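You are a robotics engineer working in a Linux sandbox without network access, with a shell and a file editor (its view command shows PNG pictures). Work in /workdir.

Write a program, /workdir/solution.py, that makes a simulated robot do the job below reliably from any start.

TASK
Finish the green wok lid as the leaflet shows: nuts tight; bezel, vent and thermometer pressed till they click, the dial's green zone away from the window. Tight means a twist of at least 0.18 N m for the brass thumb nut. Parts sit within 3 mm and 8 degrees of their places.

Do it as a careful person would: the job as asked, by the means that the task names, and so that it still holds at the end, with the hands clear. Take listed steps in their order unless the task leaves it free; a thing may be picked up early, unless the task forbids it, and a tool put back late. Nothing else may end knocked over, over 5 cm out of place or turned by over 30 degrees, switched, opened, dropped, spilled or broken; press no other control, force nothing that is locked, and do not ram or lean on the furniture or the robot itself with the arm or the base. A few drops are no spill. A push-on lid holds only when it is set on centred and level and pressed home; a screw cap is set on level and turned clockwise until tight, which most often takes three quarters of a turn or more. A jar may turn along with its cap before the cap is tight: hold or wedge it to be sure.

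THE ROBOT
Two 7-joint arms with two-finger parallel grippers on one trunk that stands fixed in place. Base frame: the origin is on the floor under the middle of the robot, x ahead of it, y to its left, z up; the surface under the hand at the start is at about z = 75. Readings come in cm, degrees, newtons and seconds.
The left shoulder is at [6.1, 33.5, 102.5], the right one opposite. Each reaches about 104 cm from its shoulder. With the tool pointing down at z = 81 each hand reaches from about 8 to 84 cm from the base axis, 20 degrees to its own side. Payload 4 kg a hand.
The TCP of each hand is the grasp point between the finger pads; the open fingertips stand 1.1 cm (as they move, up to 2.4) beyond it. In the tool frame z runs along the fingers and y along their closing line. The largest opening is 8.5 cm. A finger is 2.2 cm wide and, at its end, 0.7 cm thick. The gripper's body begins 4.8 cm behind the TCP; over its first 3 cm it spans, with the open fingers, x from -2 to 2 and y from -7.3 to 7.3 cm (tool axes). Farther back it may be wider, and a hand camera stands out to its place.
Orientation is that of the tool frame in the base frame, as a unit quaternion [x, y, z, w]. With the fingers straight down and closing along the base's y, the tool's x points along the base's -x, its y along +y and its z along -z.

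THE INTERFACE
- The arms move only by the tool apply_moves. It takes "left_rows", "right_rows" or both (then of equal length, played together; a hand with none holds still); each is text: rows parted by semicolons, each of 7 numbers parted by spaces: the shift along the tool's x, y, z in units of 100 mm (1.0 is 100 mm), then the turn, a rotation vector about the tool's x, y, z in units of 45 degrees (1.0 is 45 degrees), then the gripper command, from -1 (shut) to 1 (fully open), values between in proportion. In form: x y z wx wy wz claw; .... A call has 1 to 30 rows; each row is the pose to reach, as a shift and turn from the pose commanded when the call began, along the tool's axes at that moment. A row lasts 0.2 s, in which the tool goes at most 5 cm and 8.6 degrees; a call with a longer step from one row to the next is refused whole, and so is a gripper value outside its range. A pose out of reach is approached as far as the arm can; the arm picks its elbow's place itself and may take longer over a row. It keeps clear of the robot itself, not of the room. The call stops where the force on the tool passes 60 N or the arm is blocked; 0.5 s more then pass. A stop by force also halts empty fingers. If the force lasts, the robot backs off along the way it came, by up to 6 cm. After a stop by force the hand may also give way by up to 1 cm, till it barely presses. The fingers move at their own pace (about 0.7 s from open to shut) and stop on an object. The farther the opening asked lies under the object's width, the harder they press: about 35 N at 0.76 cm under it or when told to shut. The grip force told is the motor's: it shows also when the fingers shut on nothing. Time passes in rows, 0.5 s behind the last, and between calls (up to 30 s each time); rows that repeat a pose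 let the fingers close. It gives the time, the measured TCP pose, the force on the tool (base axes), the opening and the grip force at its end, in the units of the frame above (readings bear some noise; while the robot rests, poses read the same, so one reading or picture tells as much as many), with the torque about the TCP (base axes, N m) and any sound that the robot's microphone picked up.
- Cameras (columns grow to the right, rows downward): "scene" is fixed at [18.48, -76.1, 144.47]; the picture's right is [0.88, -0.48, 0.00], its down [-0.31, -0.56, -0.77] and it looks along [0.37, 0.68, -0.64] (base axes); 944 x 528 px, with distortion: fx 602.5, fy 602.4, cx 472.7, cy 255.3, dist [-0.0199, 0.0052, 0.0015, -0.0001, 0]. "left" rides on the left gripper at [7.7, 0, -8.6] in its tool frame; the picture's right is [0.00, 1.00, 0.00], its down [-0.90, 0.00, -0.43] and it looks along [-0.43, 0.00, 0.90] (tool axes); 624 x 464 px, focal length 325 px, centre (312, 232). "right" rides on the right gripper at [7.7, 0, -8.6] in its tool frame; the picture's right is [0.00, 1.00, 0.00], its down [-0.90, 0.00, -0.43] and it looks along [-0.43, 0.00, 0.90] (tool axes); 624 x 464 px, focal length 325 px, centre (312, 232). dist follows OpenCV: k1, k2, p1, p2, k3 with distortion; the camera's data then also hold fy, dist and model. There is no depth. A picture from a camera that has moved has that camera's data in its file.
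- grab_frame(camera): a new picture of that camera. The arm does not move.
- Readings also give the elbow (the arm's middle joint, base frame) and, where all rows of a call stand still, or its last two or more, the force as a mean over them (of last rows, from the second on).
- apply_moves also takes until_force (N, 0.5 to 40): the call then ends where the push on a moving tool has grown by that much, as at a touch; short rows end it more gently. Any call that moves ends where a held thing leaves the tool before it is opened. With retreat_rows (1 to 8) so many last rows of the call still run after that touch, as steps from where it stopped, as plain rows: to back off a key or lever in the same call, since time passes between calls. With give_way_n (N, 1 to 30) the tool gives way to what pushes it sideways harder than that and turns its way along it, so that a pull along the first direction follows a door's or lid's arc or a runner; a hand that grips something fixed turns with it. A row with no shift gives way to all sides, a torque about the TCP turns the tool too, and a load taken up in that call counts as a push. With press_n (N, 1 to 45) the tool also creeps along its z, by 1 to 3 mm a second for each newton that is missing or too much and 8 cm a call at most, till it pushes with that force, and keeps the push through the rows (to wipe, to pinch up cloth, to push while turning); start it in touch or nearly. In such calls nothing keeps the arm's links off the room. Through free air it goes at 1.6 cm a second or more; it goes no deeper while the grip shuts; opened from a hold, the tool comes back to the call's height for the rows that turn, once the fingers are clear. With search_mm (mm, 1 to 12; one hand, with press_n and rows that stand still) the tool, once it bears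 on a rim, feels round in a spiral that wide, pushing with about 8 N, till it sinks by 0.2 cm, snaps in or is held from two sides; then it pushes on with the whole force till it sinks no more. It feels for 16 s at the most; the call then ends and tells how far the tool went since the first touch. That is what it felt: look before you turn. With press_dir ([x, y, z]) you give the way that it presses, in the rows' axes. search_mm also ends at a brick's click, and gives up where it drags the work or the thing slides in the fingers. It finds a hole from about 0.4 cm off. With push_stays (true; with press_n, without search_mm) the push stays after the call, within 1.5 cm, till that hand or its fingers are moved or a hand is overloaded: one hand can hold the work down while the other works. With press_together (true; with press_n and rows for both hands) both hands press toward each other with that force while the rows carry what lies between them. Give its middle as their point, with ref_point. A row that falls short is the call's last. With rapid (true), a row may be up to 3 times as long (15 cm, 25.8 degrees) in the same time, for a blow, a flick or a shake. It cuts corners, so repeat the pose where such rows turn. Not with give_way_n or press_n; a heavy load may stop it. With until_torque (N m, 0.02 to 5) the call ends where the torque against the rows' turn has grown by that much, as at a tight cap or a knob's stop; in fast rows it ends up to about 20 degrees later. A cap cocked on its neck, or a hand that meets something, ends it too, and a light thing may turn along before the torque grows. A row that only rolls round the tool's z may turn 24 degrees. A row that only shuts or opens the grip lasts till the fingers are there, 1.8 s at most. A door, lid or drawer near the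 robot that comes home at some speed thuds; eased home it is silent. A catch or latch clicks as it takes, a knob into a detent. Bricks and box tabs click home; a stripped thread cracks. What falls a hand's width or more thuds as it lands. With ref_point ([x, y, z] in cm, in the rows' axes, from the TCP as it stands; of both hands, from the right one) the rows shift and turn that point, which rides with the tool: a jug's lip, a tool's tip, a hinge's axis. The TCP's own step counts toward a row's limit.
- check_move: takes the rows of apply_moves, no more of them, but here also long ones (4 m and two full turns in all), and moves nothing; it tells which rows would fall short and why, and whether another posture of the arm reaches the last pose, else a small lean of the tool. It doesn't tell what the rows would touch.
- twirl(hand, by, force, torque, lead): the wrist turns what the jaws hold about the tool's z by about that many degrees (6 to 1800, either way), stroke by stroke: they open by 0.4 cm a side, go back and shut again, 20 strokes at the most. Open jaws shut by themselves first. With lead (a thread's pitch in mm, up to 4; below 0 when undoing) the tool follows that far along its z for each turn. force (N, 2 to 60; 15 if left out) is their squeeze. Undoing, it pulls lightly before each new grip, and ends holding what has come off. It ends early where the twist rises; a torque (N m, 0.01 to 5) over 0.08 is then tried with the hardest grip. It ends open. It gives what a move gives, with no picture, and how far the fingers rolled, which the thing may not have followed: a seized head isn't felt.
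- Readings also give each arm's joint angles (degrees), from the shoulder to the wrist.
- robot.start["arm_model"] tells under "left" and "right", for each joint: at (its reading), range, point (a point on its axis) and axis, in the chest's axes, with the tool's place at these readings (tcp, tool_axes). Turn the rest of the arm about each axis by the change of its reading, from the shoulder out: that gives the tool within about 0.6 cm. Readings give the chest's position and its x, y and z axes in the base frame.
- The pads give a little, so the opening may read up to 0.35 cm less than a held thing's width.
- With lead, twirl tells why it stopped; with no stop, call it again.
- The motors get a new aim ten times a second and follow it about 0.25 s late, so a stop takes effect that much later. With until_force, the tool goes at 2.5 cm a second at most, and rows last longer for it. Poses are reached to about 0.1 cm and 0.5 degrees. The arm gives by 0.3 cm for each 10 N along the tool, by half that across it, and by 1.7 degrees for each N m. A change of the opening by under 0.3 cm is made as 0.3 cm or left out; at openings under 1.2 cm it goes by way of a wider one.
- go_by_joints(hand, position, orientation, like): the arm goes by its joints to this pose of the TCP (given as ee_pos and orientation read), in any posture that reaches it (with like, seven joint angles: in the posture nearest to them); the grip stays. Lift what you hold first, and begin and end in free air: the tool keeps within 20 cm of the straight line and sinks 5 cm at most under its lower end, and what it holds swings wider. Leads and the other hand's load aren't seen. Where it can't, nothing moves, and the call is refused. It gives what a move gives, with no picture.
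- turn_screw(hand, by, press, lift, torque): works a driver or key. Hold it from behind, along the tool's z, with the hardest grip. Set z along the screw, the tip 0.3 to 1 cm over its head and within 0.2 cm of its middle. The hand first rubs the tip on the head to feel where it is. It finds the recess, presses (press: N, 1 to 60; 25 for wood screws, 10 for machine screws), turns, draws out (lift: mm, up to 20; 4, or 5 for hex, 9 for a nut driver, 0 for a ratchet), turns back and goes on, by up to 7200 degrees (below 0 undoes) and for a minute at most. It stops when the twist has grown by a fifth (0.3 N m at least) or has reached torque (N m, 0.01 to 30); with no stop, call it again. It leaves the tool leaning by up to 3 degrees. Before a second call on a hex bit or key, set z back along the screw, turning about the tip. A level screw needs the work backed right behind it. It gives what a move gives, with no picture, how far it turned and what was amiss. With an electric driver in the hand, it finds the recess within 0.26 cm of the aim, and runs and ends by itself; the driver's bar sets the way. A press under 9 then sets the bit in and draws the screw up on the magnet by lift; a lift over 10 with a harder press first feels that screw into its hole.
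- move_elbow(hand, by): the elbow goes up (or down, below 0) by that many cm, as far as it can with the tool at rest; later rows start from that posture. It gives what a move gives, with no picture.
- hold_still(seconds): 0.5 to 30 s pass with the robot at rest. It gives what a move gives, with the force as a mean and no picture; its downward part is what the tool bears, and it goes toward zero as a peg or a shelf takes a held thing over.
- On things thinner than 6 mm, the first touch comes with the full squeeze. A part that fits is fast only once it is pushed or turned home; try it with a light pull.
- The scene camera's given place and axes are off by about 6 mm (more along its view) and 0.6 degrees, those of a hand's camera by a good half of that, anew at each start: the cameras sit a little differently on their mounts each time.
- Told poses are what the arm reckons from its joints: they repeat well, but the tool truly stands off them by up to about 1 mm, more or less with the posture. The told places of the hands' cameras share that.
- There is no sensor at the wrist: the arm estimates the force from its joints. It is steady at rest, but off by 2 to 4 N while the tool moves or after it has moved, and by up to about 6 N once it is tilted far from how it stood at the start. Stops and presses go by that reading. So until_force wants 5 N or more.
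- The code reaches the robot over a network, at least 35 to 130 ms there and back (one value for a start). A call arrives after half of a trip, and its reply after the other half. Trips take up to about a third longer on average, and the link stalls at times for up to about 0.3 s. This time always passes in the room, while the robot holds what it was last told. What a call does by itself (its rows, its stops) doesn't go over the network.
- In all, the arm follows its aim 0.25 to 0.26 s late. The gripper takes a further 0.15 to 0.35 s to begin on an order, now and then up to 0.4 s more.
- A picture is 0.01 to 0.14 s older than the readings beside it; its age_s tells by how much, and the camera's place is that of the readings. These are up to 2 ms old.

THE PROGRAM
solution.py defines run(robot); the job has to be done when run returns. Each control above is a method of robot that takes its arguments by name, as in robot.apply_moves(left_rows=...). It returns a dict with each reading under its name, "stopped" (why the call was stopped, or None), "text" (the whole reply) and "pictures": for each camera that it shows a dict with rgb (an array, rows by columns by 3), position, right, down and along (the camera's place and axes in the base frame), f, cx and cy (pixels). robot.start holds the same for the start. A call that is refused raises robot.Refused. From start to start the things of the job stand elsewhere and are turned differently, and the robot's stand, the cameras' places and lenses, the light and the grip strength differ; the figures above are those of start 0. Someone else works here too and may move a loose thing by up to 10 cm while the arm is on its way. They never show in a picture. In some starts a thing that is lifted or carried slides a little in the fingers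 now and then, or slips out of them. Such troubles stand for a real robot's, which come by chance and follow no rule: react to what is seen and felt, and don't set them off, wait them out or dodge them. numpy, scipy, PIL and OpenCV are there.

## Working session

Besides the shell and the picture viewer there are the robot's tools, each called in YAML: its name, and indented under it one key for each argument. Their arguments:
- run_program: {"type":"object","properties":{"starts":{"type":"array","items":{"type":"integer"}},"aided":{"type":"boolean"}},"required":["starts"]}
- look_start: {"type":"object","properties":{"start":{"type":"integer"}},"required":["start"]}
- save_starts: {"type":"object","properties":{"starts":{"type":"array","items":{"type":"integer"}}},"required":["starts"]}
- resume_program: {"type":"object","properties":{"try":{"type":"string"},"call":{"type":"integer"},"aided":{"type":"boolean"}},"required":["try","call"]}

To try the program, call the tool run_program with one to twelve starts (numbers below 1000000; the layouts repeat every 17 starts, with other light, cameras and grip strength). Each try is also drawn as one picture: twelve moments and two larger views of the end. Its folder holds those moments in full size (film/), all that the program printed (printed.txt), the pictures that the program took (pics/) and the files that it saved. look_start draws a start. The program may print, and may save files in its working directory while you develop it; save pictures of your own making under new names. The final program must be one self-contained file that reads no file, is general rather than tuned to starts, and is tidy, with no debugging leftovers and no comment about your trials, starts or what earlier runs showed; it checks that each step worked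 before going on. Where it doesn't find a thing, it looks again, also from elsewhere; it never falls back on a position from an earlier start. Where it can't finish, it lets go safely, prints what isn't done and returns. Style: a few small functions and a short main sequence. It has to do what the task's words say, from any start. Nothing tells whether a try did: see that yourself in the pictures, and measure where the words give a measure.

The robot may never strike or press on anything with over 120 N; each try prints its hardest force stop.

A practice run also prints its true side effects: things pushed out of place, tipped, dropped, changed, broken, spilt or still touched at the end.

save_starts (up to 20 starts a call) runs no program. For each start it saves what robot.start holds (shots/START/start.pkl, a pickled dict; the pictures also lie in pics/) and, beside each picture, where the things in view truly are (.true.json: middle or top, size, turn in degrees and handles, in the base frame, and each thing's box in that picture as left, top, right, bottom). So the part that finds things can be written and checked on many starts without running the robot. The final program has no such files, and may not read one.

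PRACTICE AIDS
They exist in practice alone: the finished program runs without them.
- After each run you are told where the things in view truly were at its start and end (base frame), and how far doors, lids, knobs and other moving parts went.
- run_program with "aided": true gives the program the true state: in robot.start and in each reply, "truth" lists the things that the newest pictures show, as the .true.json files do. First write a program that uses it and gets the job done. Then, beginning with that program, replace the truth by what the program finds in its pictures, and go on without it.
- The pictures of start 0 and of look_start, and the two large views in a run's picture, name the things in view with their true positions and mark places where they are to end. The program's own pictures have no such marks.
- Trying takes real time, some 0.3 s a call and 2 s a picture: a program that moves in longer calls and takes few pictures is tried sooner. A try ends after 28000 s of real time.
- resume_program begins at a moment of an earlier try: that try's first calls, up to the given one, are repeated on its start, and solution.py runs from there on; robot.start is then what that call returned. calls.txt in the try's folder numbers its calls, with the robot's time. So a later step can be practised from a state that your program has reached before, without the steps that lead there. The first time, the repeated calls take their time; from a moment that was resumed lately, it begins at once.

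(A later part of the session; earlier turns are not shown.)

```bash
cd /workdir; mkdir -p v; python3 - <<'E'
import cv2, numpy as np
im=cv2.imread('shots/0/pics/000_scene.png')
c=im[50:330,540:840]
cv2.imwrite('v/a.png',cv2.resize(c,None,fx=4,fy=4,interpolation=cv2.INTER_CUBIC))
for k in range(3):
    ims=[cv2.imread(f'shots/{i}/pics/000_scene.png') for i in range(k*6,min(17,k*6+6))]
    while len(ims)<6: ims.append(ims[0]*0)
    cv2.imwrite(f'v/sc{k}.png',np.vstack([np.hstack(ims[j:j+2]) for j in (0,2,4)]))
E
```

```text
(no output)
```

View /workdir/v/a.png

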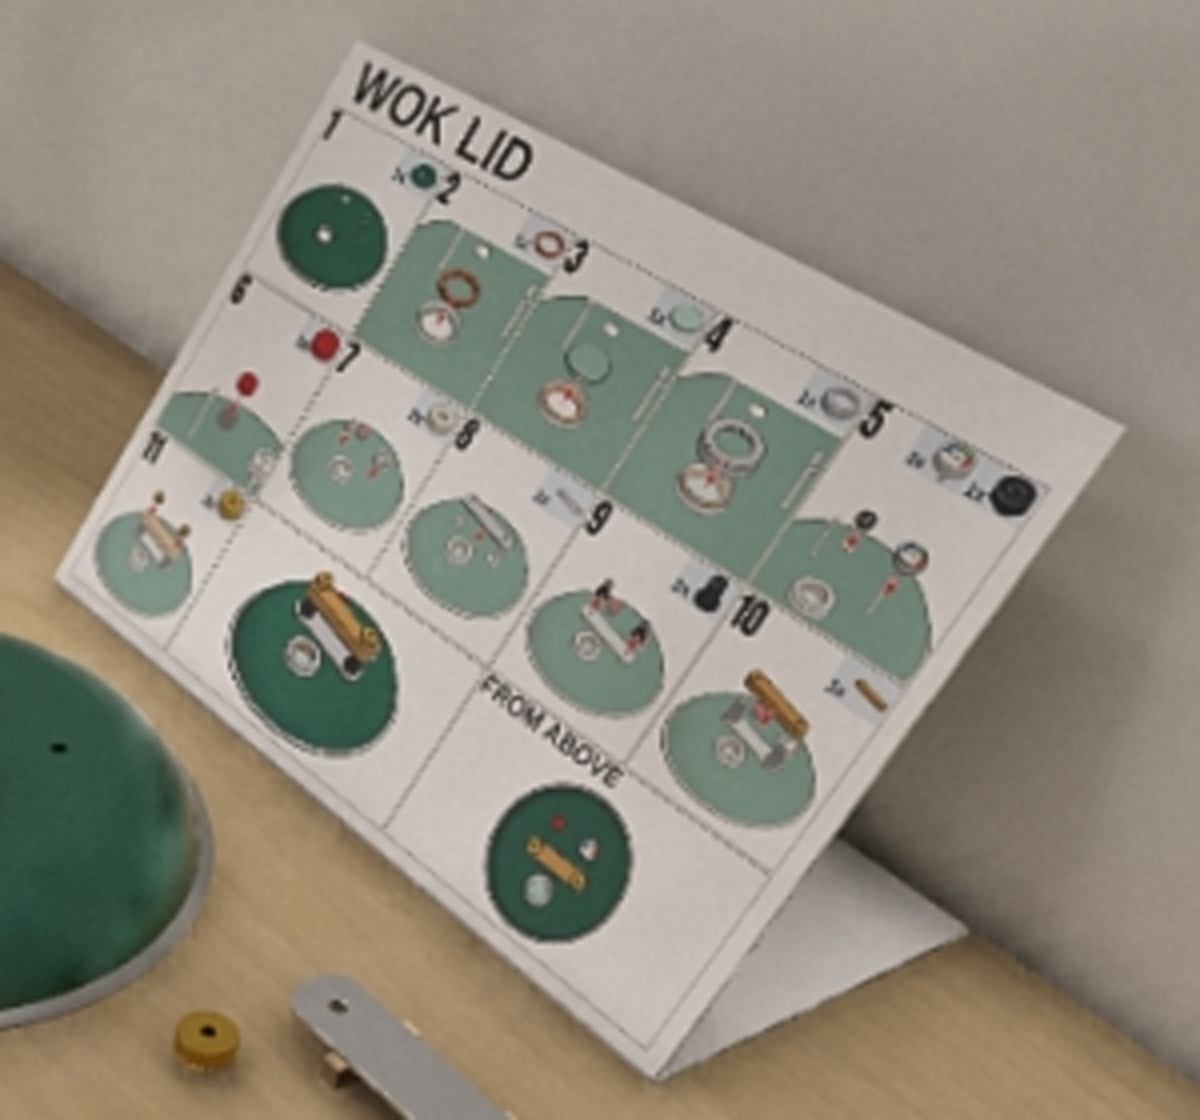

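View /workdir/v/sc0.png

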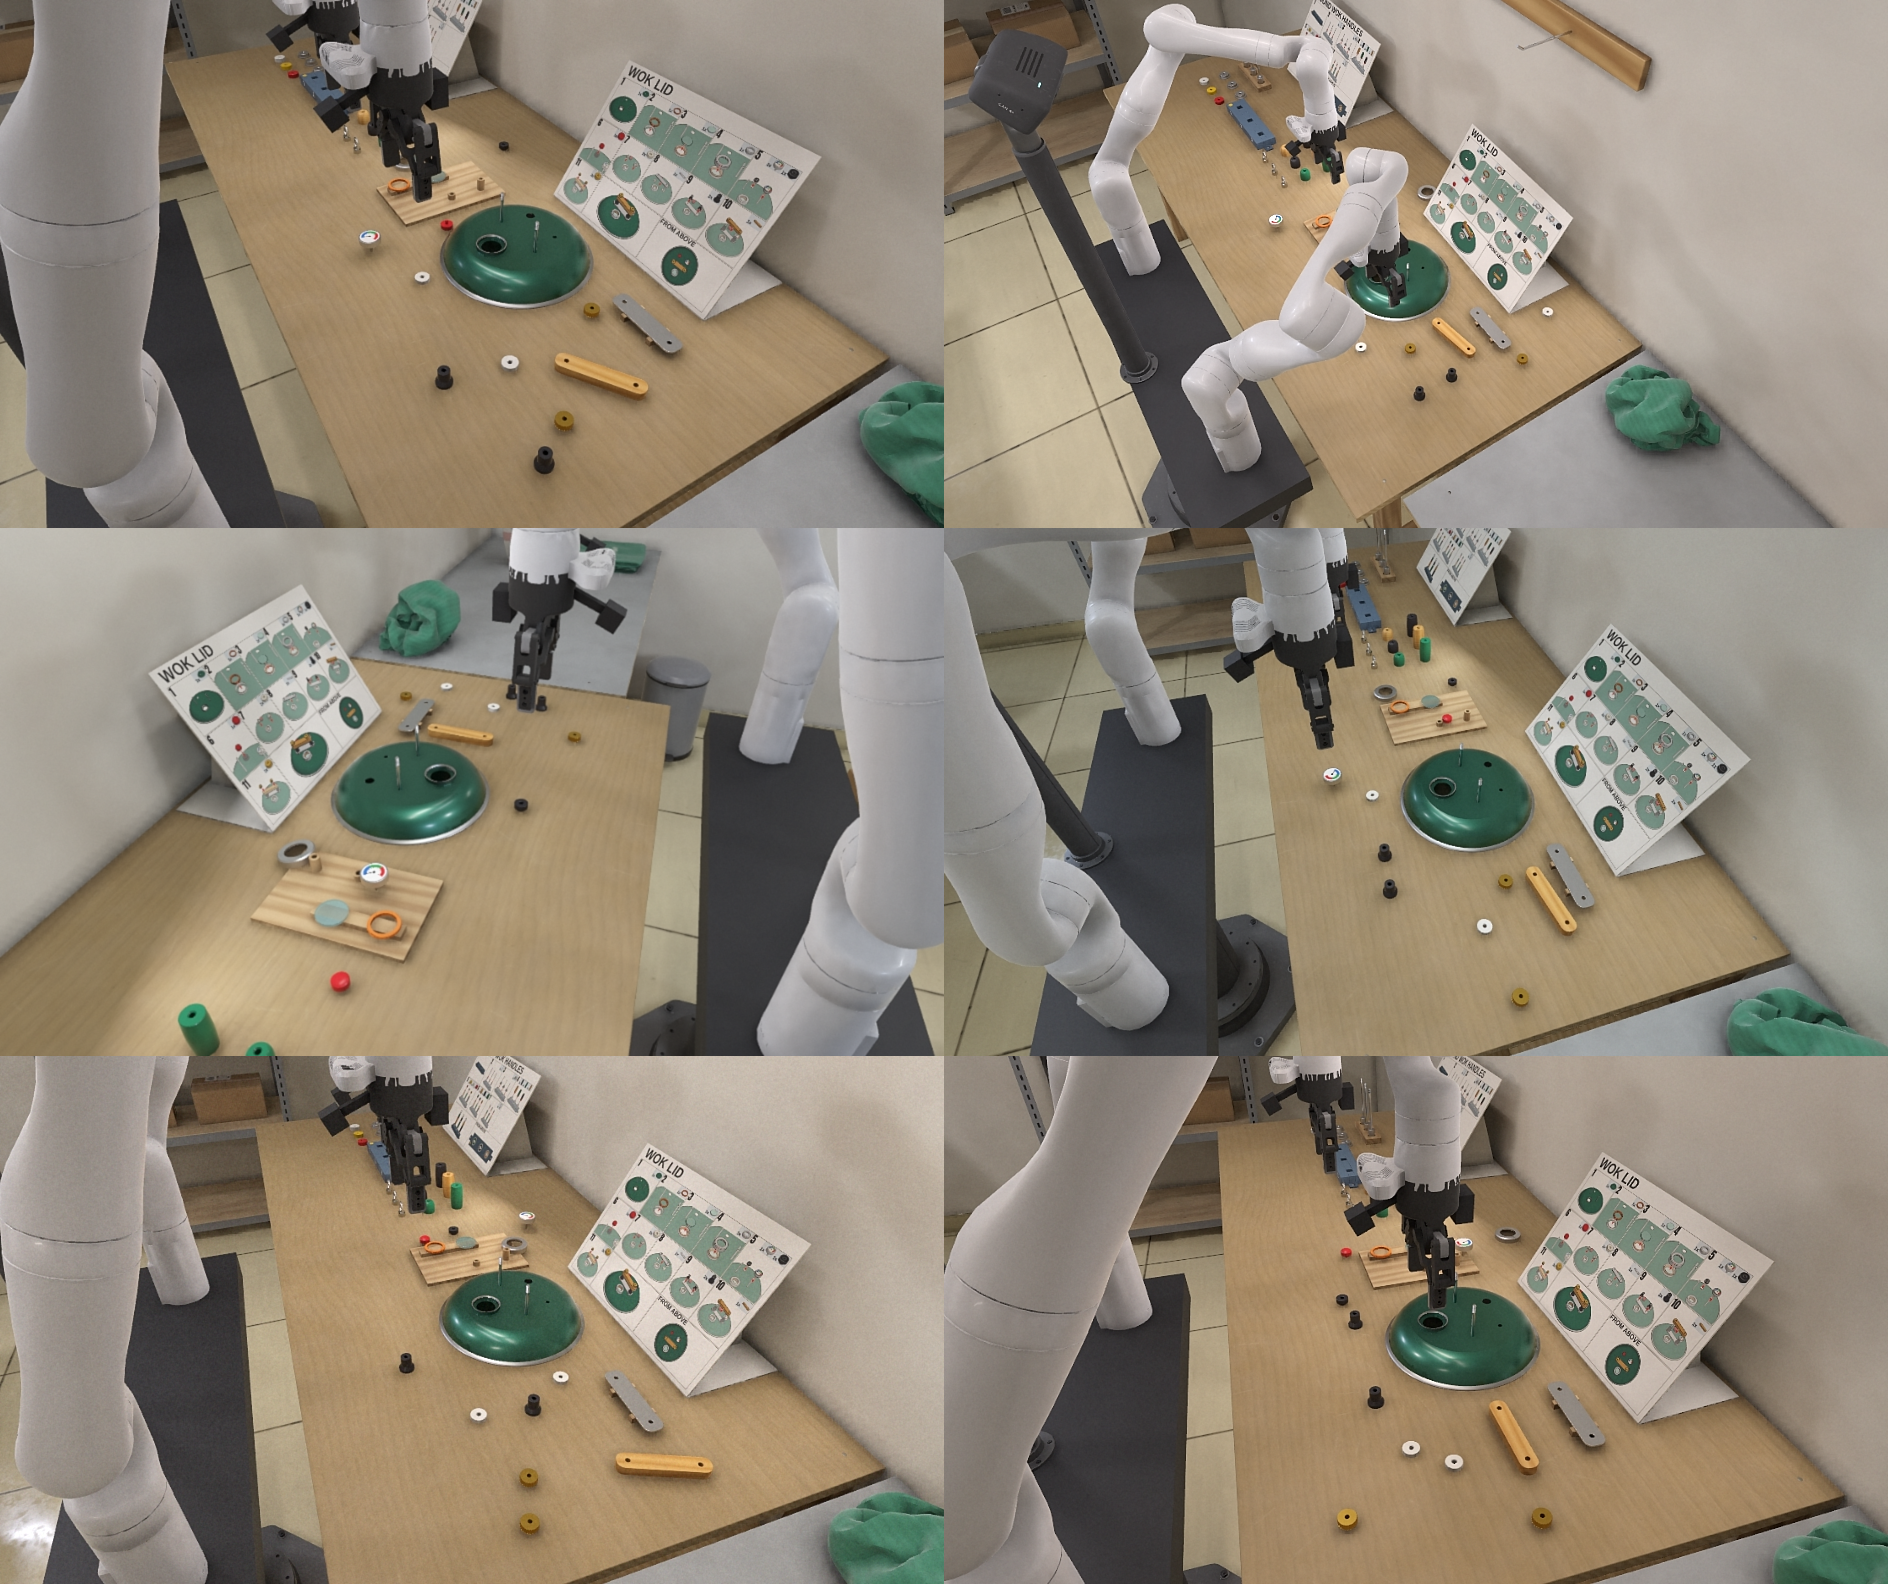

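View /workdir/v/sc1.png

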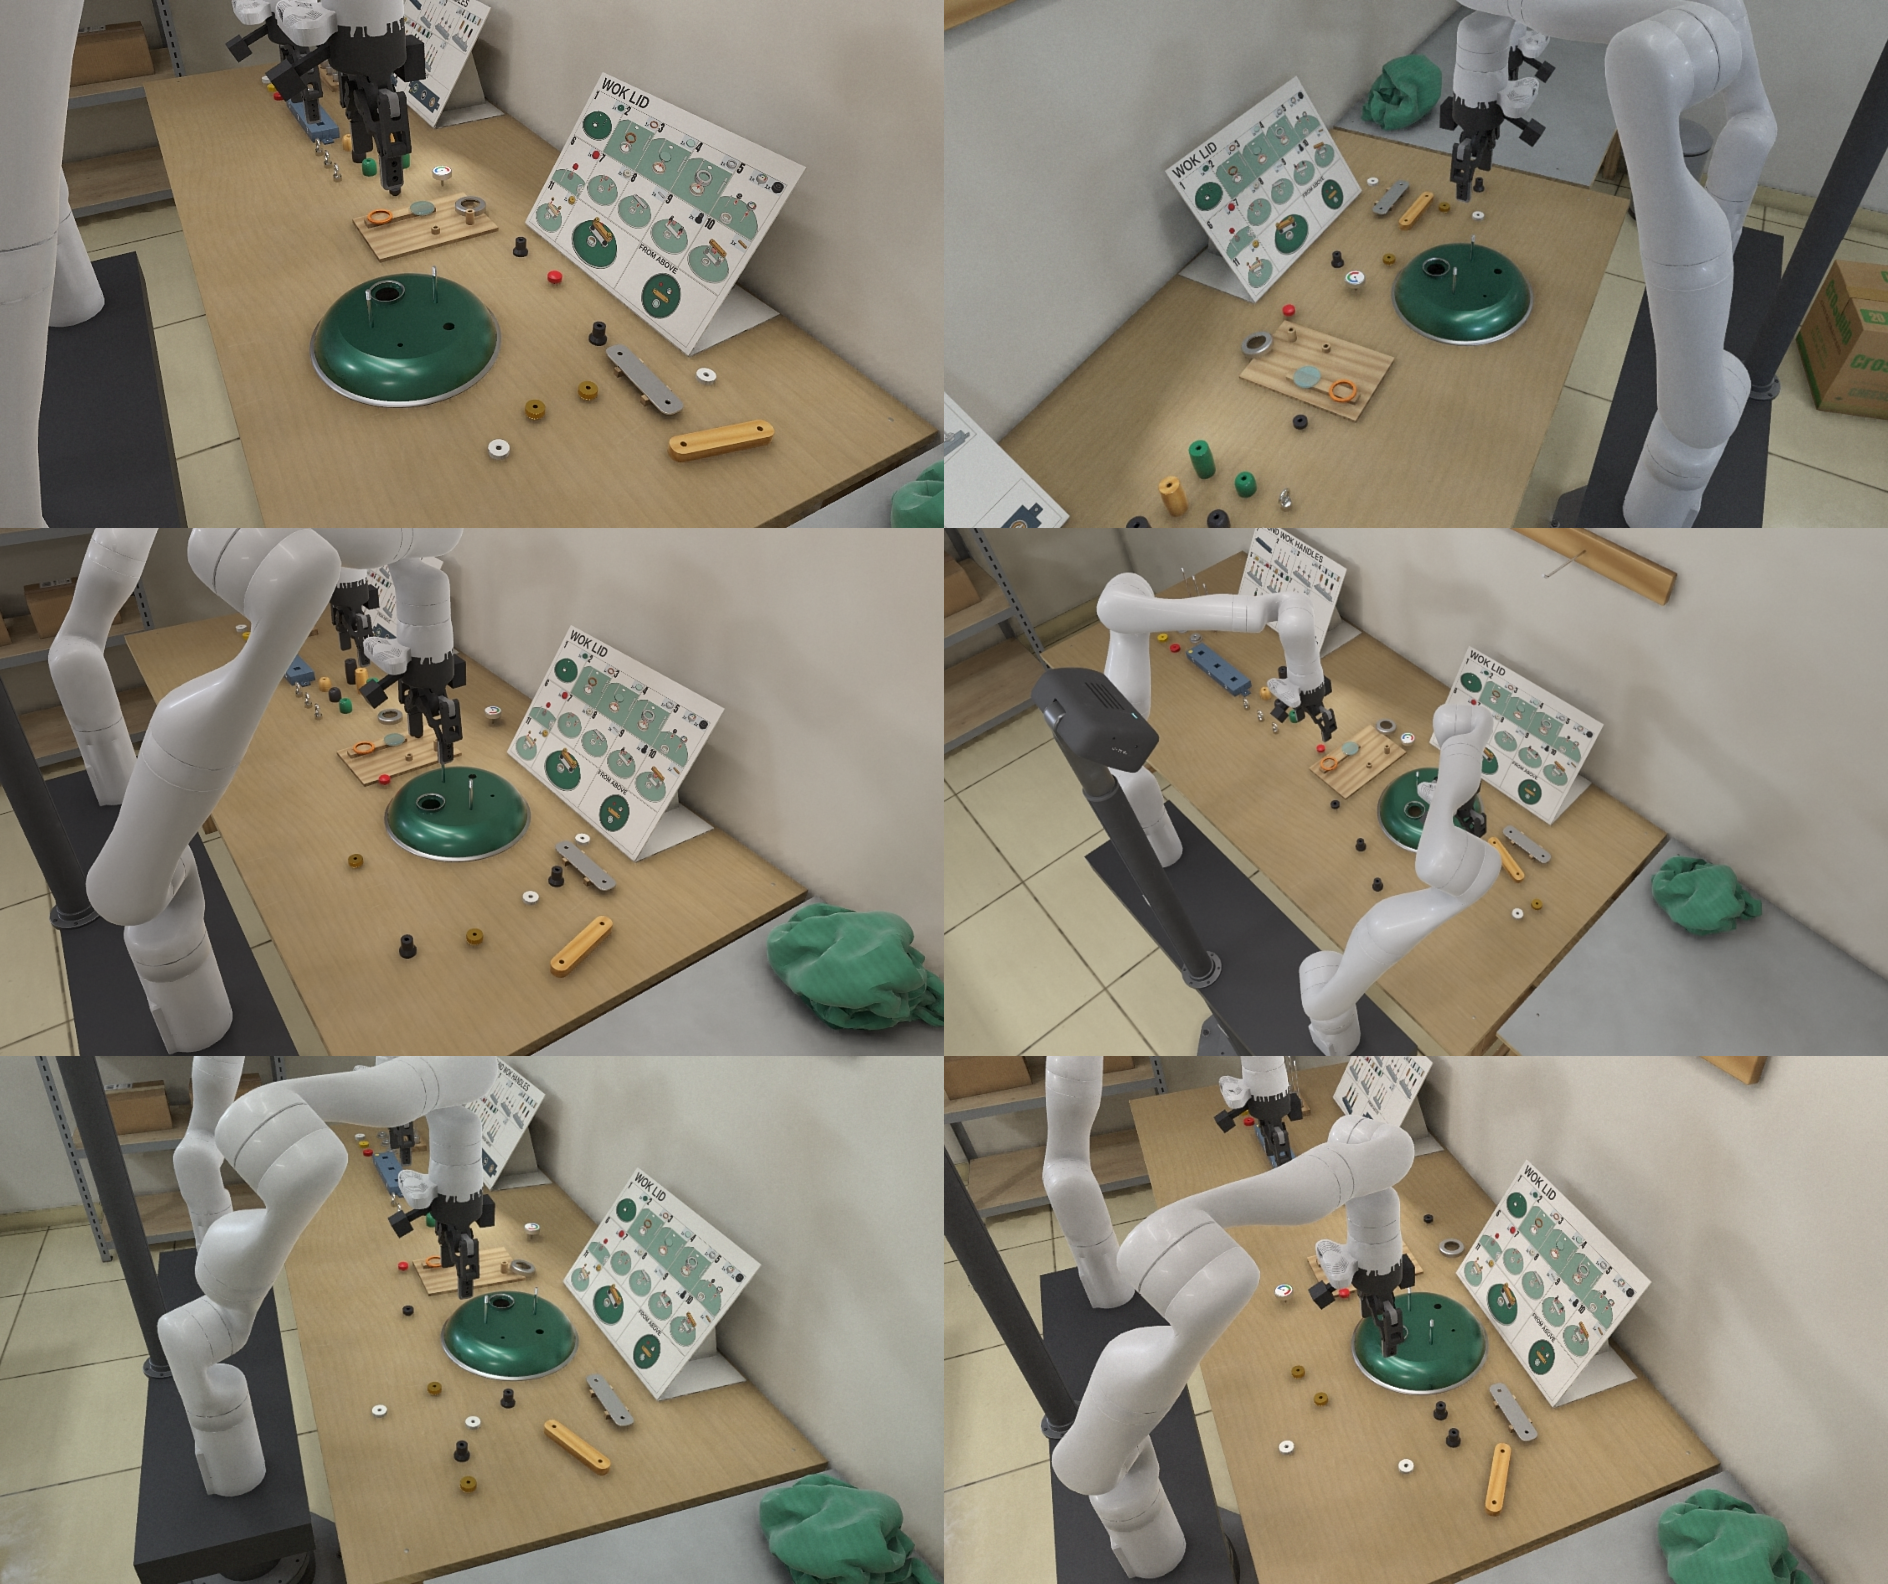

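View /workdir/v/sc2.png

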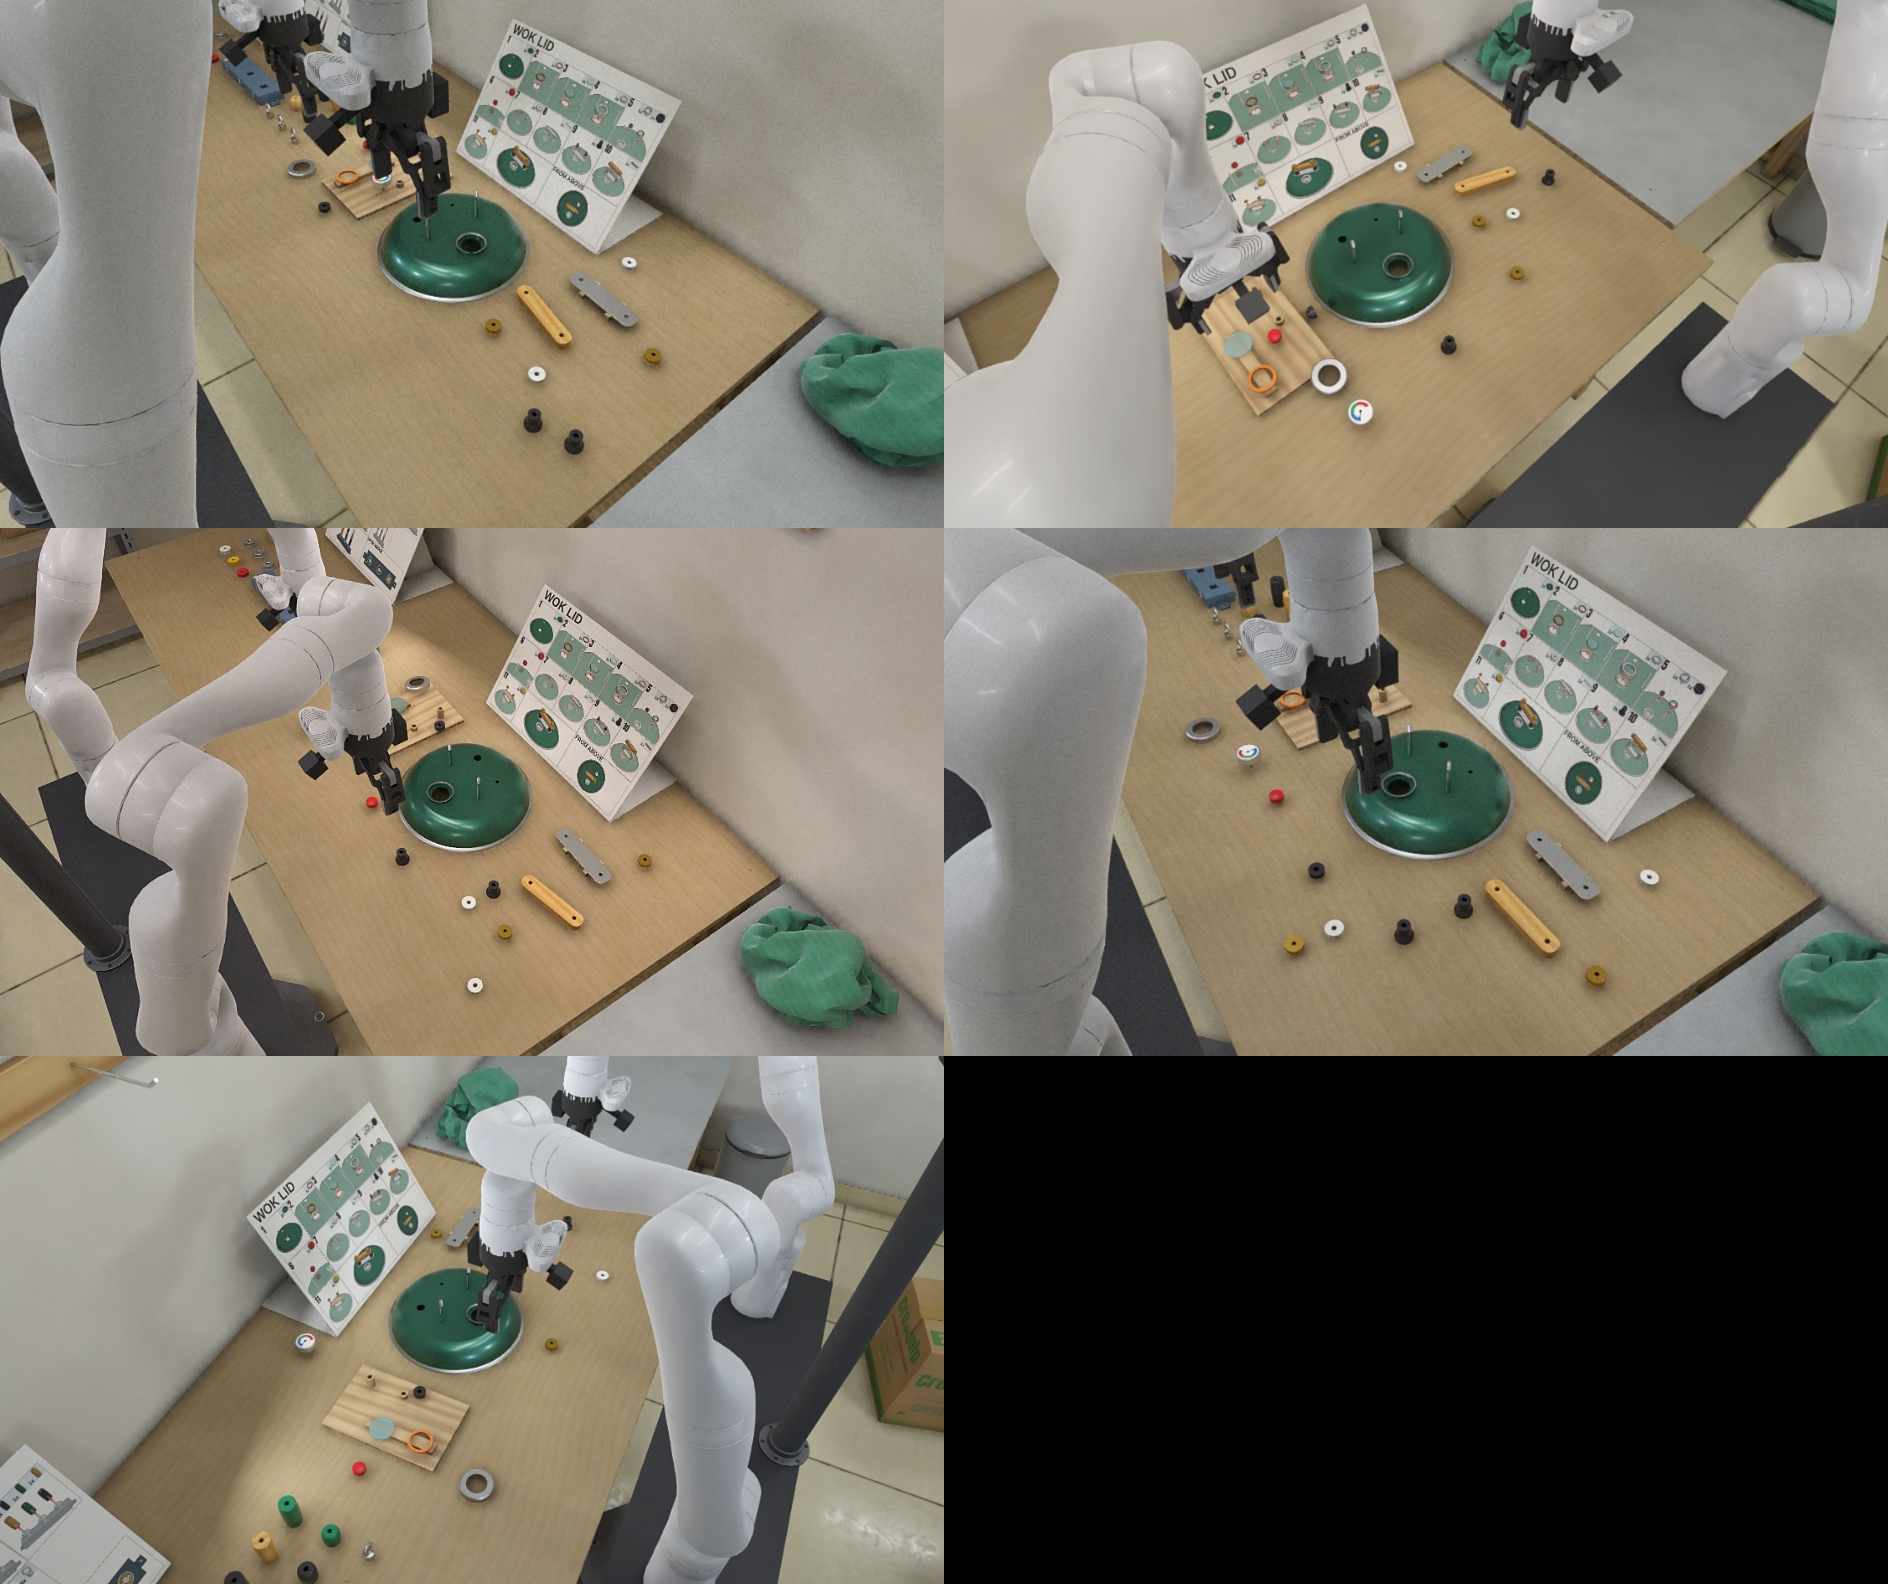

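```bash
cd /workdir; mkdir -p dev; cat > dev/base0.py <<'E'
import numpy as np, cv2, time, pickle
from scipy.spatial.transform import Rotation as Rot
np.set_printoptions(precision=3, suppress=True, linewidth=150)
DOWN = np.diag([-1., 1., -1.])
def Rz(d): return Rot.from_euler('z', d, degrees=True).as_matrix()
def Ry(d): return Rot.from_euler('y', d, degrees=True).as_matrix()
def Rx(d): return Rot.from_euler('x', d, degrees=True).as_matrix()
def down(yaw=0, pitch=0, roll=0): return Rz(yaw) @ DOWN @ Ry(pitch) @ Rx(roll)
class Arm:
    def __init__(s, robot, side):
        s.robot, s.side = robot, side
        s.r = robot.start; s.claw = 1.0
        s.sync()
    def sync(s):
        s.p, s.R = s.pos(), s.rot()
    def pos(s): return np.array(s.r[s.side+'_ee_pos'], float)
    def rot(s): return Rot.from_quat(s.r[s.side+'_orientation']).as_matrix()
    def force(s): return np.array(s.r[s.side+'_contact_force'], float)
    def opening(s): return s.r[s.side+'_opening']
    def move(s, p=None, R=None, width=None, step=4.5, hold=0, **kw):
        p = s.p if p is None else np.array(p, float); R = s.R if R is None else R
        if width is not None: s.claw = float(np.clip(width/8.5*2-1, -1, 1))
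        d = s.R.T @ (p - s.p); w = Rot.from_matrix(s.R.T @ R).as_rotvec(degrees=True)
        n = int(max(1, np.ceil(np.linalg.norm(d)/step), np.ceil(np.linalg.norm(w)/8.3)))
        rows = [np.r_[d*min(k,n)/n/10, w*min(k,n)/n/45, s.claw] for k in range(1, n+1+hold)]
        txt = '; '.join(' '.join('%.5f' % v for v in r) for r in rows)
        s.r = s.robot.apply_moves(**{s.side+'_rows': txt}, **kw)
        s.p, s.R = p, R
        if s.r['stopped'] or kw: s.sync()
        return s.r
    def look(s):
        r = s.robot.grab_frame(camera=s.side)
        return r['pictures'][s.side]
E
cat dev/base0.py > solution.py; cat >> solution.py <<'E'
import os, sys
def run(robot):
    print(os.getcwd(), os.path.exists('/workdir/dev/base0.py'), [a for a in dir(robot) if a[0]!='_'])
    L, R = Arm(robot,'left'), Arm(robot,'right')
    r=L.move([45,35,105]); print(r['text'], list(r['pictures']), list(r))
    for p,pitch in [([68,-6,100],-45),([74,-14,101],-55),([74,-6,101],-55),([74,2,101],-55),([73,-14,95],-55),([73,-6,95],-55),([73,2,95],-55)]:
        r=R.move(p, down(0,pitch)); print(r['time'], R.pos(), r['stopped'], list(r['pictures']))
        pic=R.look(); print(pic['position'], pic['along'], pic['age_s'])
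    R.move([60,-6,103], down(0,0)); R.look()
    print(r['text'])
E
```

```text
(no output)
```

run_program:
  starts: [0]
  aided: true

```text
start 0: the program ran to its end; ended at 15 s after 17 calls; force stops 0; side effects: none; picture: runs/002_start0/film.png
truly, at the start (base frame, cm): green wok lid middle [67.8, -6.0, 80.5], turned -88.0 degrees; orange window seal middle [57.8, 23.8, 77.0], turned -87.0 degrees; window pane middle [65.9, 23.3, 77.0], turned -90.0 degrees; heat shield middle [75.8, -31.5, 76.3], turned -90.0 degrees; beech lid bar middle [62.8, -36.2, 75.8], turned 125.0 degrees; white heat washer middle [52.8, -27.4, 75.4], turned 1.0 degrees; black lid post middle [42.7, -25.4, 76.4], turned 10.0 degrees; white heat washer middle [49.8, -3.5, 75.4], turned -142.0 degrees; black lid post middle [47.7, -43.6, 76.4], turned 78.0 degrees; window bezel middle [63.9, 33.5, 75.6], turned 136.0 degrees; black vent grommet middle [86.7, 28.9, 75.7], turned 127.0 degrees; red steam valve middle [60.6, 7.8, 76.0], turned 119.0 degrees; lid thermometer middle [45.1, 8.2, 76.8], turned -43.0 degrees; brass thumb nut middle [53.6, -39.9, 75.7], turned 85.0 degrees; brass thumb nut middle [70.3, -24.7, 75.7], turned 132.0 degrees
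truly, at the end (base frame, cm): green wok lid middle [67.8, -6.0, 80.5], turned -88.0 degrees; orange window seal middle [57.8, 23.8, 77.0], turned -87.0 degrees; window pane middle [65.9, 23.3, 77.0], turned -90.0 degrees; heat shield middle [75.8, -31.5, 76.3], turned -90.0 degrees; beech lid bar middle [62.8, -36.2, 75.8], turned 125.0 degrees; white heat washer middle [52.8, -27.4, 75.4], turned 1.0 degrees; black lid post middle [42.7, -25.4, 76.4], turned 10.0 degrees; white heat washer middle [49.8, -3.5, 75.4], turned -142.0 degrees; black lid post middle [47.7, -43.6, 76.4], turned 78.0 degrees; window bezel middle [63.9, 33.5, 75.6], turned 136.0 degrees; black vent grommet middle [86.7, 28.9, 75.7], turned 127.0 degrees; red steam valve middle [60.6, 7.8, 76.0], turned 119.0 degrees; lid thermometer middle [45.1, 8.2, 76.8], turned -43.0 degrees; brass thumb nut middle [53.6, -39.9, 75.7], turned 85.0 degrees; brass thumb nut middle [70.3, -24.7, 75.7], turned 132.0 degrees; eye nut middle [56.3, 44.4, 77.0], turned -90.0 degrees
]
left_orientation: [0.0, 1.0, -0.002, 0.0]
left_contact_force: [-1.1, -1.2, -0.5]
left_torque: [-0.1, -0.14, 0.07]
left_opening: 8.51
left_grasp_force: 0.0
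left_joint angles: [-27.5, 14.2, -30.9, 91.6, 7.2, 76.3, 175.7]
left_elbow: [14.6, 38.2, 143.4]
right_ee_pos: [42.58, -17.4, 106.17]
right_orientation: [0.0, 1.0, 0.001, 0.0]
right_contact_force: [1.1, 0.7, -0.6]
right_torque: [-0.14, 0.21, 0.02]
right_opening: 8.51
right_grasp_force: 0.0
right_joint angles: [-10.8, 17.5, -45.5, 88.4, 12.6, 79.3, 144.3]
right_elbow: [17.8, -36.0, 142.81]
left joints allow a turn about the tool's z of: [0.0, -360.0]
chest position: [0.01, -0.01, 102.47]
chest axes: [[1.0, 0.0, 0.0], [0.0, 1.0, 0.0], [0.0, 0.0, 1.0]] [] ['stopped', 'text', 'time', 'left_ee_pos', 'left_orientation', 'left_contact_force', 'left_torque', 'left_opening', 'left_grasp_force', 'left_joint angles', 'left_elbow', 'right_ee_pos', 'right_orientation', 'right_contact_force', 'right_torque', 'right_opening', 'right_grasp_force', 'right_joint angles', 'right_elbow', "left joints allow a turn about the tool's z of", 'chest position', 'chest axes', 'truth', 'pictures']
4.0 [68.03 -6.   99.98] None []
[ 56.45  -5.94 100.59] [ 0.942 -0.002 -0.335] 0.047
5.3 [ 73.98 -13.95 100.97] None []
[ 62.52 -13.97  99.61] [ 0.986 -0.005 -0.167] 0.047
6.7 [ 73.98  -6.   101.03] None []
[62.53 -6.   99.64] [ 0.986 -0.001 -0.167] 0.046
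8.5 [ 74.07   1.92 101.  ] None []
[62.61  1.93 99.63] [ 0.986 -0.002 -0.166] 0.022
10.0 [ 72.99 -14.06  94.96] None []
[ 61.52 -14.14  93.56] [ 0.986 -0.001 -0.167] 0.052
11.2 [73.02 -6.04 94.95] None []
[61.54 -6.05 93.59] [ 0.986 -0.002 -0.167] 0.051
12.4 [73.06  1.95 95.04] None []
[61.54  1.96 93.62] [ 0.986 -0.002 -0.167] 0.028
time: 12.4
left_ee_pos: [44.98, 35.01, 104.99]
left_orientation: [0.0, 1.0, 0.0, -0.001]
left_contact_force: [0.1, 0.2, -0.4]
left_torque: [-0.24, 0.16, 0.01]
left_opening: 8.51
left_grasp_force: 0.0
left_joint angles: [-27.3, 14.2, -30.9, 91.6, 7.5, 76.3, 175.3]
left_elbow: [14.61, 38.19, 143.29]
right_ee_pos: [73.06, 1.95, 95.04]
right_orientation: [0.0, 0.887, 0.0, 0.461]
right_contact_force: [1.8, 3.4, -3.1]
right_torque: [-0.34, -0.44, -0.59]
right_opening: 8.51
right_grasp_force: 0.0
right_joint angles: [33.2, 45.8, -11.7, 82.8, 89.2, 38.3, 71.9]
right_elbow: [31.49, -17.0, 131.89]
right joints allow a turn about the tool's z of: [240.0, -100.0]
chest position: [0.01, -0.01, 102.47]
chest axes: [[1.0, 0.0001, 0.0], [-0.0001, 1.0, 0.0], [0.0, 0.0, 1.0]]
```

```bash
cd /workdir; ls runs/002_start0 runs/002_start0/*/; head -c 400 runs/002_start0/printed.txt; cat runs/002_start0/calls.txt | cut -c1-150; python3 - <<'E'
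import cv2, numpy as np, glob
f=sorted(glob.glob('runs/002_start0/pics/*right.png')); print(f)
ims=[cv2.rotate(cv2.imread(x),cv2.ROTATE_180) for x in f]
ims=ims[-8:]
cv2.imwrite('v/a.png',np.vstack([np.hstack([ims[i][120:] for i in r]) for r in ((3,2,1),(6,5,4))]))
E
```

```text
runs/002_start0:
calls.txt
film
film.png
pics
printed.txt
solution.py

runs/002_start0/film/:
00_0s.png
01_0s.png
02_5s.png
03_5s.png
04_5s.png
05_5s.png
06_11s.png
07_11s.png
08_11s.png
09_11s.png
10_15s.png
11_15s.png

runs/002_start0/pics/:
000_left.json
000_left.png
000_right.json
000_right.png
000_scene.json
000_scene.png
003_right.json
003_right.png
006_right.json
006_right.png
008_right.json
008_right.png
010_right.json
010_right.png
012_right.json
012_right.png
015_right.json
015_right.png
017_right.json
017_right.png
019_right.json
019_right.png
/workdir/runs/002_start0 True ['Refused', 'start']
time: 1.8
left_ee_pos: [45.0, 35.04, 105.01]
left_orientation: [0.0, 1.0, -0.002, 0.0]
left_contact_force: [-1.1, -1.2, -0.5]
left_torque: [-0.1, -0.14, 0.07]
left_opening: 8.51
left_grasp_force: 0.0
left_joint angles: [-27.5, 14.2, -30.9, 91.6, 7.2, 76.3, 175.7]
left_elbow: [14.6, 38.2, 143.4]
right_ee_pos: [42.58, -17.4, 106.17]
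right_orientatio1 1.8 s apply_moves
2 4.0 s apply_moves
3 4.1 s grab_frame
4 5.3 s apply_moves
5 5.4 s grab_frame
6 6.7 s apply_moves
7 6.8 s grab_frame
8 8.5 s apply_moves
9 8.6 s grab_frame
10 10.0 s apply_moves
11 10.1 s grab_frame
12 11.2 s apply_moves
13 11.3 s grab_frame
14 12.4 s apply_moves
15 12.5 s grab_frame
16 14.7 s apply_moves
17 14.8 s grab_frame
['runs/002_start0/pics/000_right.png', 'runs/002_start0/pics/003_right.png', 'runs/002_start0/pics/006_right.png', 'runs/002_start0/pics/008_right.png', 'runs/002_start0/pics/010_right.png', 'runs/002_start0/pics/012_right.png', 'runs/002_start0/pics/015_right.png', 'runs/002_start0/pics/017_right.png', 'runs/002_start0/pics/019_right.png']
```

View /workdir/v/a.png

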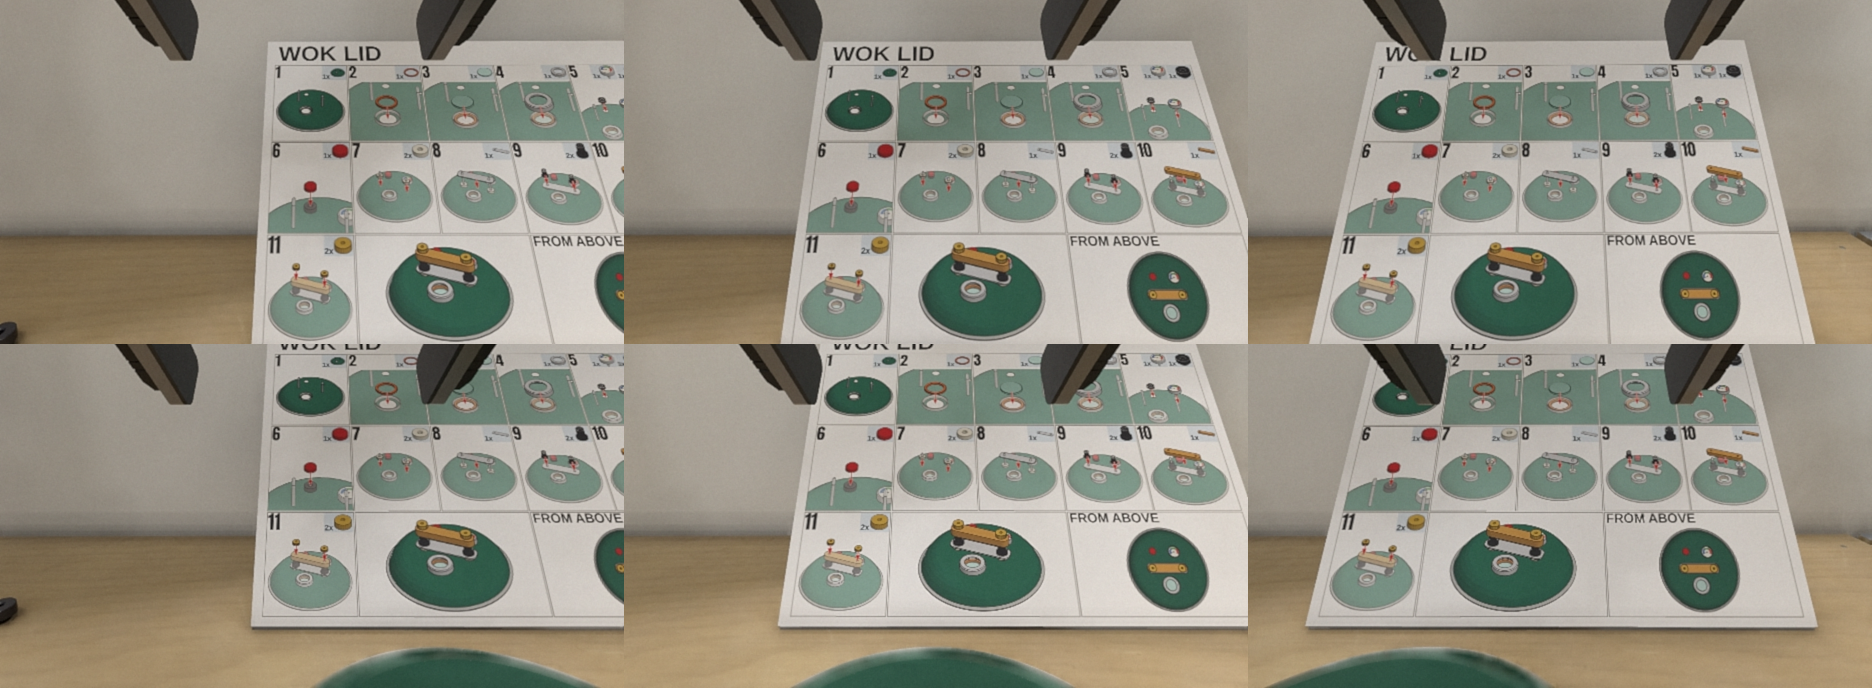

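```bash
cd /workdir; cat >> dev/base0.py <<'E'
CAMP=np.array([7.7,0,-8.6]); CAMA=np.array([-0.43,0,0.903])
def aim(target, dist, yaw, pitch, up=0):
    """tool pose so that target is at dist from the camera, `up` degrees above the picture centre"""
    R=down(yaw,pitch)
    d=Ry(up)@CAMA
    return np.array(target)-R@(CAMP+dist*d), R
def truth(r,name): return [t for t in r['truth'] if t['name']==name]
def save(pic,name):
    pickle.dump(pic,open(name+'.pkl','wb'))
E
cat > dev/geo.py <<'E'
import numpy as np, json, cv2, pickle
def load(path):
    if path.endswith('.pkl'): return pickle.load(open(path,'rb'))
    p=json.load(open(path.replace('.png','.json')))
    p={k:(np.array(v) if isinstance(v,list) else v) for k,v in p.items()}
    p['rgb']=cv2.imread(path)[:,:,::-1].copy(); return p
def ray(p,u,v):
    d=p['along']+(u-p['cx'])/p['f']*p['right']+(v-p['cy'])/p['f']*p['down']; return d/np.linalg.norm(d)
def tri(obs):
    A=np.zeros((3,3));b=np.zeros(3)
    for p,u,v in obs:
        d=ray(p,u,v);M=np.eye(3)-np.outer(d,d);A+=M;b+=M@p['position']
    return np.linalg.solve(A,b)
def proj(p,X):
    d=np.asarray(X,float)-p['position']; z=d@p['along']
    return np.stack([p['cx']+p['f']*(d@p['right'])/z,p['cy']+p['f']*(d@p['down'])/z],-1)
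def plane_view(p,o,a,b,w,h,res):
    u,v=np.meshgrid(np.arange(int(w*res))/res,np.arange(int(h*res))/res)
    X=np.array(o)+u[...,None]*np.array(a)+v[...,None]*np.array(b)
    m=proj(p,X).astype(np.float32)
    return cv2.remap(p['rgb'],m[...,0],m[...,1],cv2.INTER_CUBIC)
E
python3 - <<'E'
import sys; sys.path.insert(0,'dev')
from geo import *
P=lambda n:load(f'runs/002_start0/pics/{n:03d}_right.png')
f=lambda x,y:(623-x,463-(y+120))
print(tri([(P(10),*f(268,41)),(P(6),*f(1377-1248,41))]))
print(tri([(P(17),*f(251,628-344)),(P(12),*f(1307-1248,628-344))]))
print(tri([(P(8),*f(1192-624,41)),(P(6),*f(1745-1248,41))]))
E
```

```text
[101.04911623   6.83798652 101.39737841]
[85.90606696  6.93749386 74.82026639]
[100.86720353 -35.78286535 101.28994765]
```

```bash
cd /workdir; cat dev/base0.py > solution.py; cat >> solution.py <<'E'
def run(robot):
    L, R = Arm(robot,'left'), Arm(robot,'right')
    T=robot.start['truth']
    g=lambda n,i=0: np.array([t for t in T if t['name']==n][i]['centre'])
    def view(A,name,c,yaw,pitch,dist,up,safe=True):
        p,Rm=aim(c,dist,yaw,pitch,up)
        if safe:
            A.move([A.p[0],A.p[1],max(A.p[2],93)])
            A.move([p[0],p[1],max(p[2],93)],Rm)
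        r=A.move(p,Rm,hold=1); print(name,p,A.pos(),r['stopped'])
        save(A.look(),name)
    L.move([45,35,105])
    if abs(g('green wok lid')[0]-67.8)<.2:
        R.move([65,-14,100],down(0,-40))
        k=0
        for t in (0.75,0.45,0.17):
            for y in (-1,-14,-27):
                view(R,f'leaf{k}',[86+15*t,y,75+26.3*t],0,-45 if t>0.2 else -35,17,14,safe=False); k+=1
        R.move([60,-14,100])
        view(R,'washer_s',g('white heat washer'),0,-55,10,14)
        view(R,'nut_s',g('brass thumb nut'),0,-55,10,14)
        view(R,'shield_s',g('heat shield'),0,-50,14,14)
        view(R,'bar_s',g('beech lid bar'),20,-45,14,14)
        view(R,'post_s',g('black lid post',1),-20,-45,10,14)
        c=g('green wok lid')
        view(R,'lid_s',c+[0,0,1],0,-55,22,14)
        view(R,'lid_w',c+[-5,0,0],0,-45,12,14)
        view(R,'lid_t',c+[0,0,0],0,10,24,14)
        R.move([45,-35,100],down())
        view(L,'thermo_s',g('lid thermometer'),-40,-55,10,14)
        view(L,'valve_s',g('red steam valve'),-50,-55,10,14)
        view(L,'seal_s',g('orange window seal'),0,-55,10,14)
        view(L,'pane_s',g('window pane'),-50,-50,10,14)
        view(L,'bezel_s',g('window bezel'),0,-55,10,14)
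        view(L,'grom_s',g('black vent grommet'),0,-55,10,14)
        view(L,'board_t',[64,19,76],0,10,22,14)
    else:
        R.move([45,-35,100],down())
        view(L,'grom_s',g('black vent grommet'),-50,-45,11,14)
        view(L,'grom_t',g('black vent grommet'),-90,0,13,14)
        view(L,'valve_s',g('red steam valve'),-60,-55,10,14)
        view(L,'bezel_s',g('window bezel'),-80,-50,11,14)
        view(L,'thermo_t',g('lid thermometer'),0,10,13,14)
E
```

```text
(no output)
```

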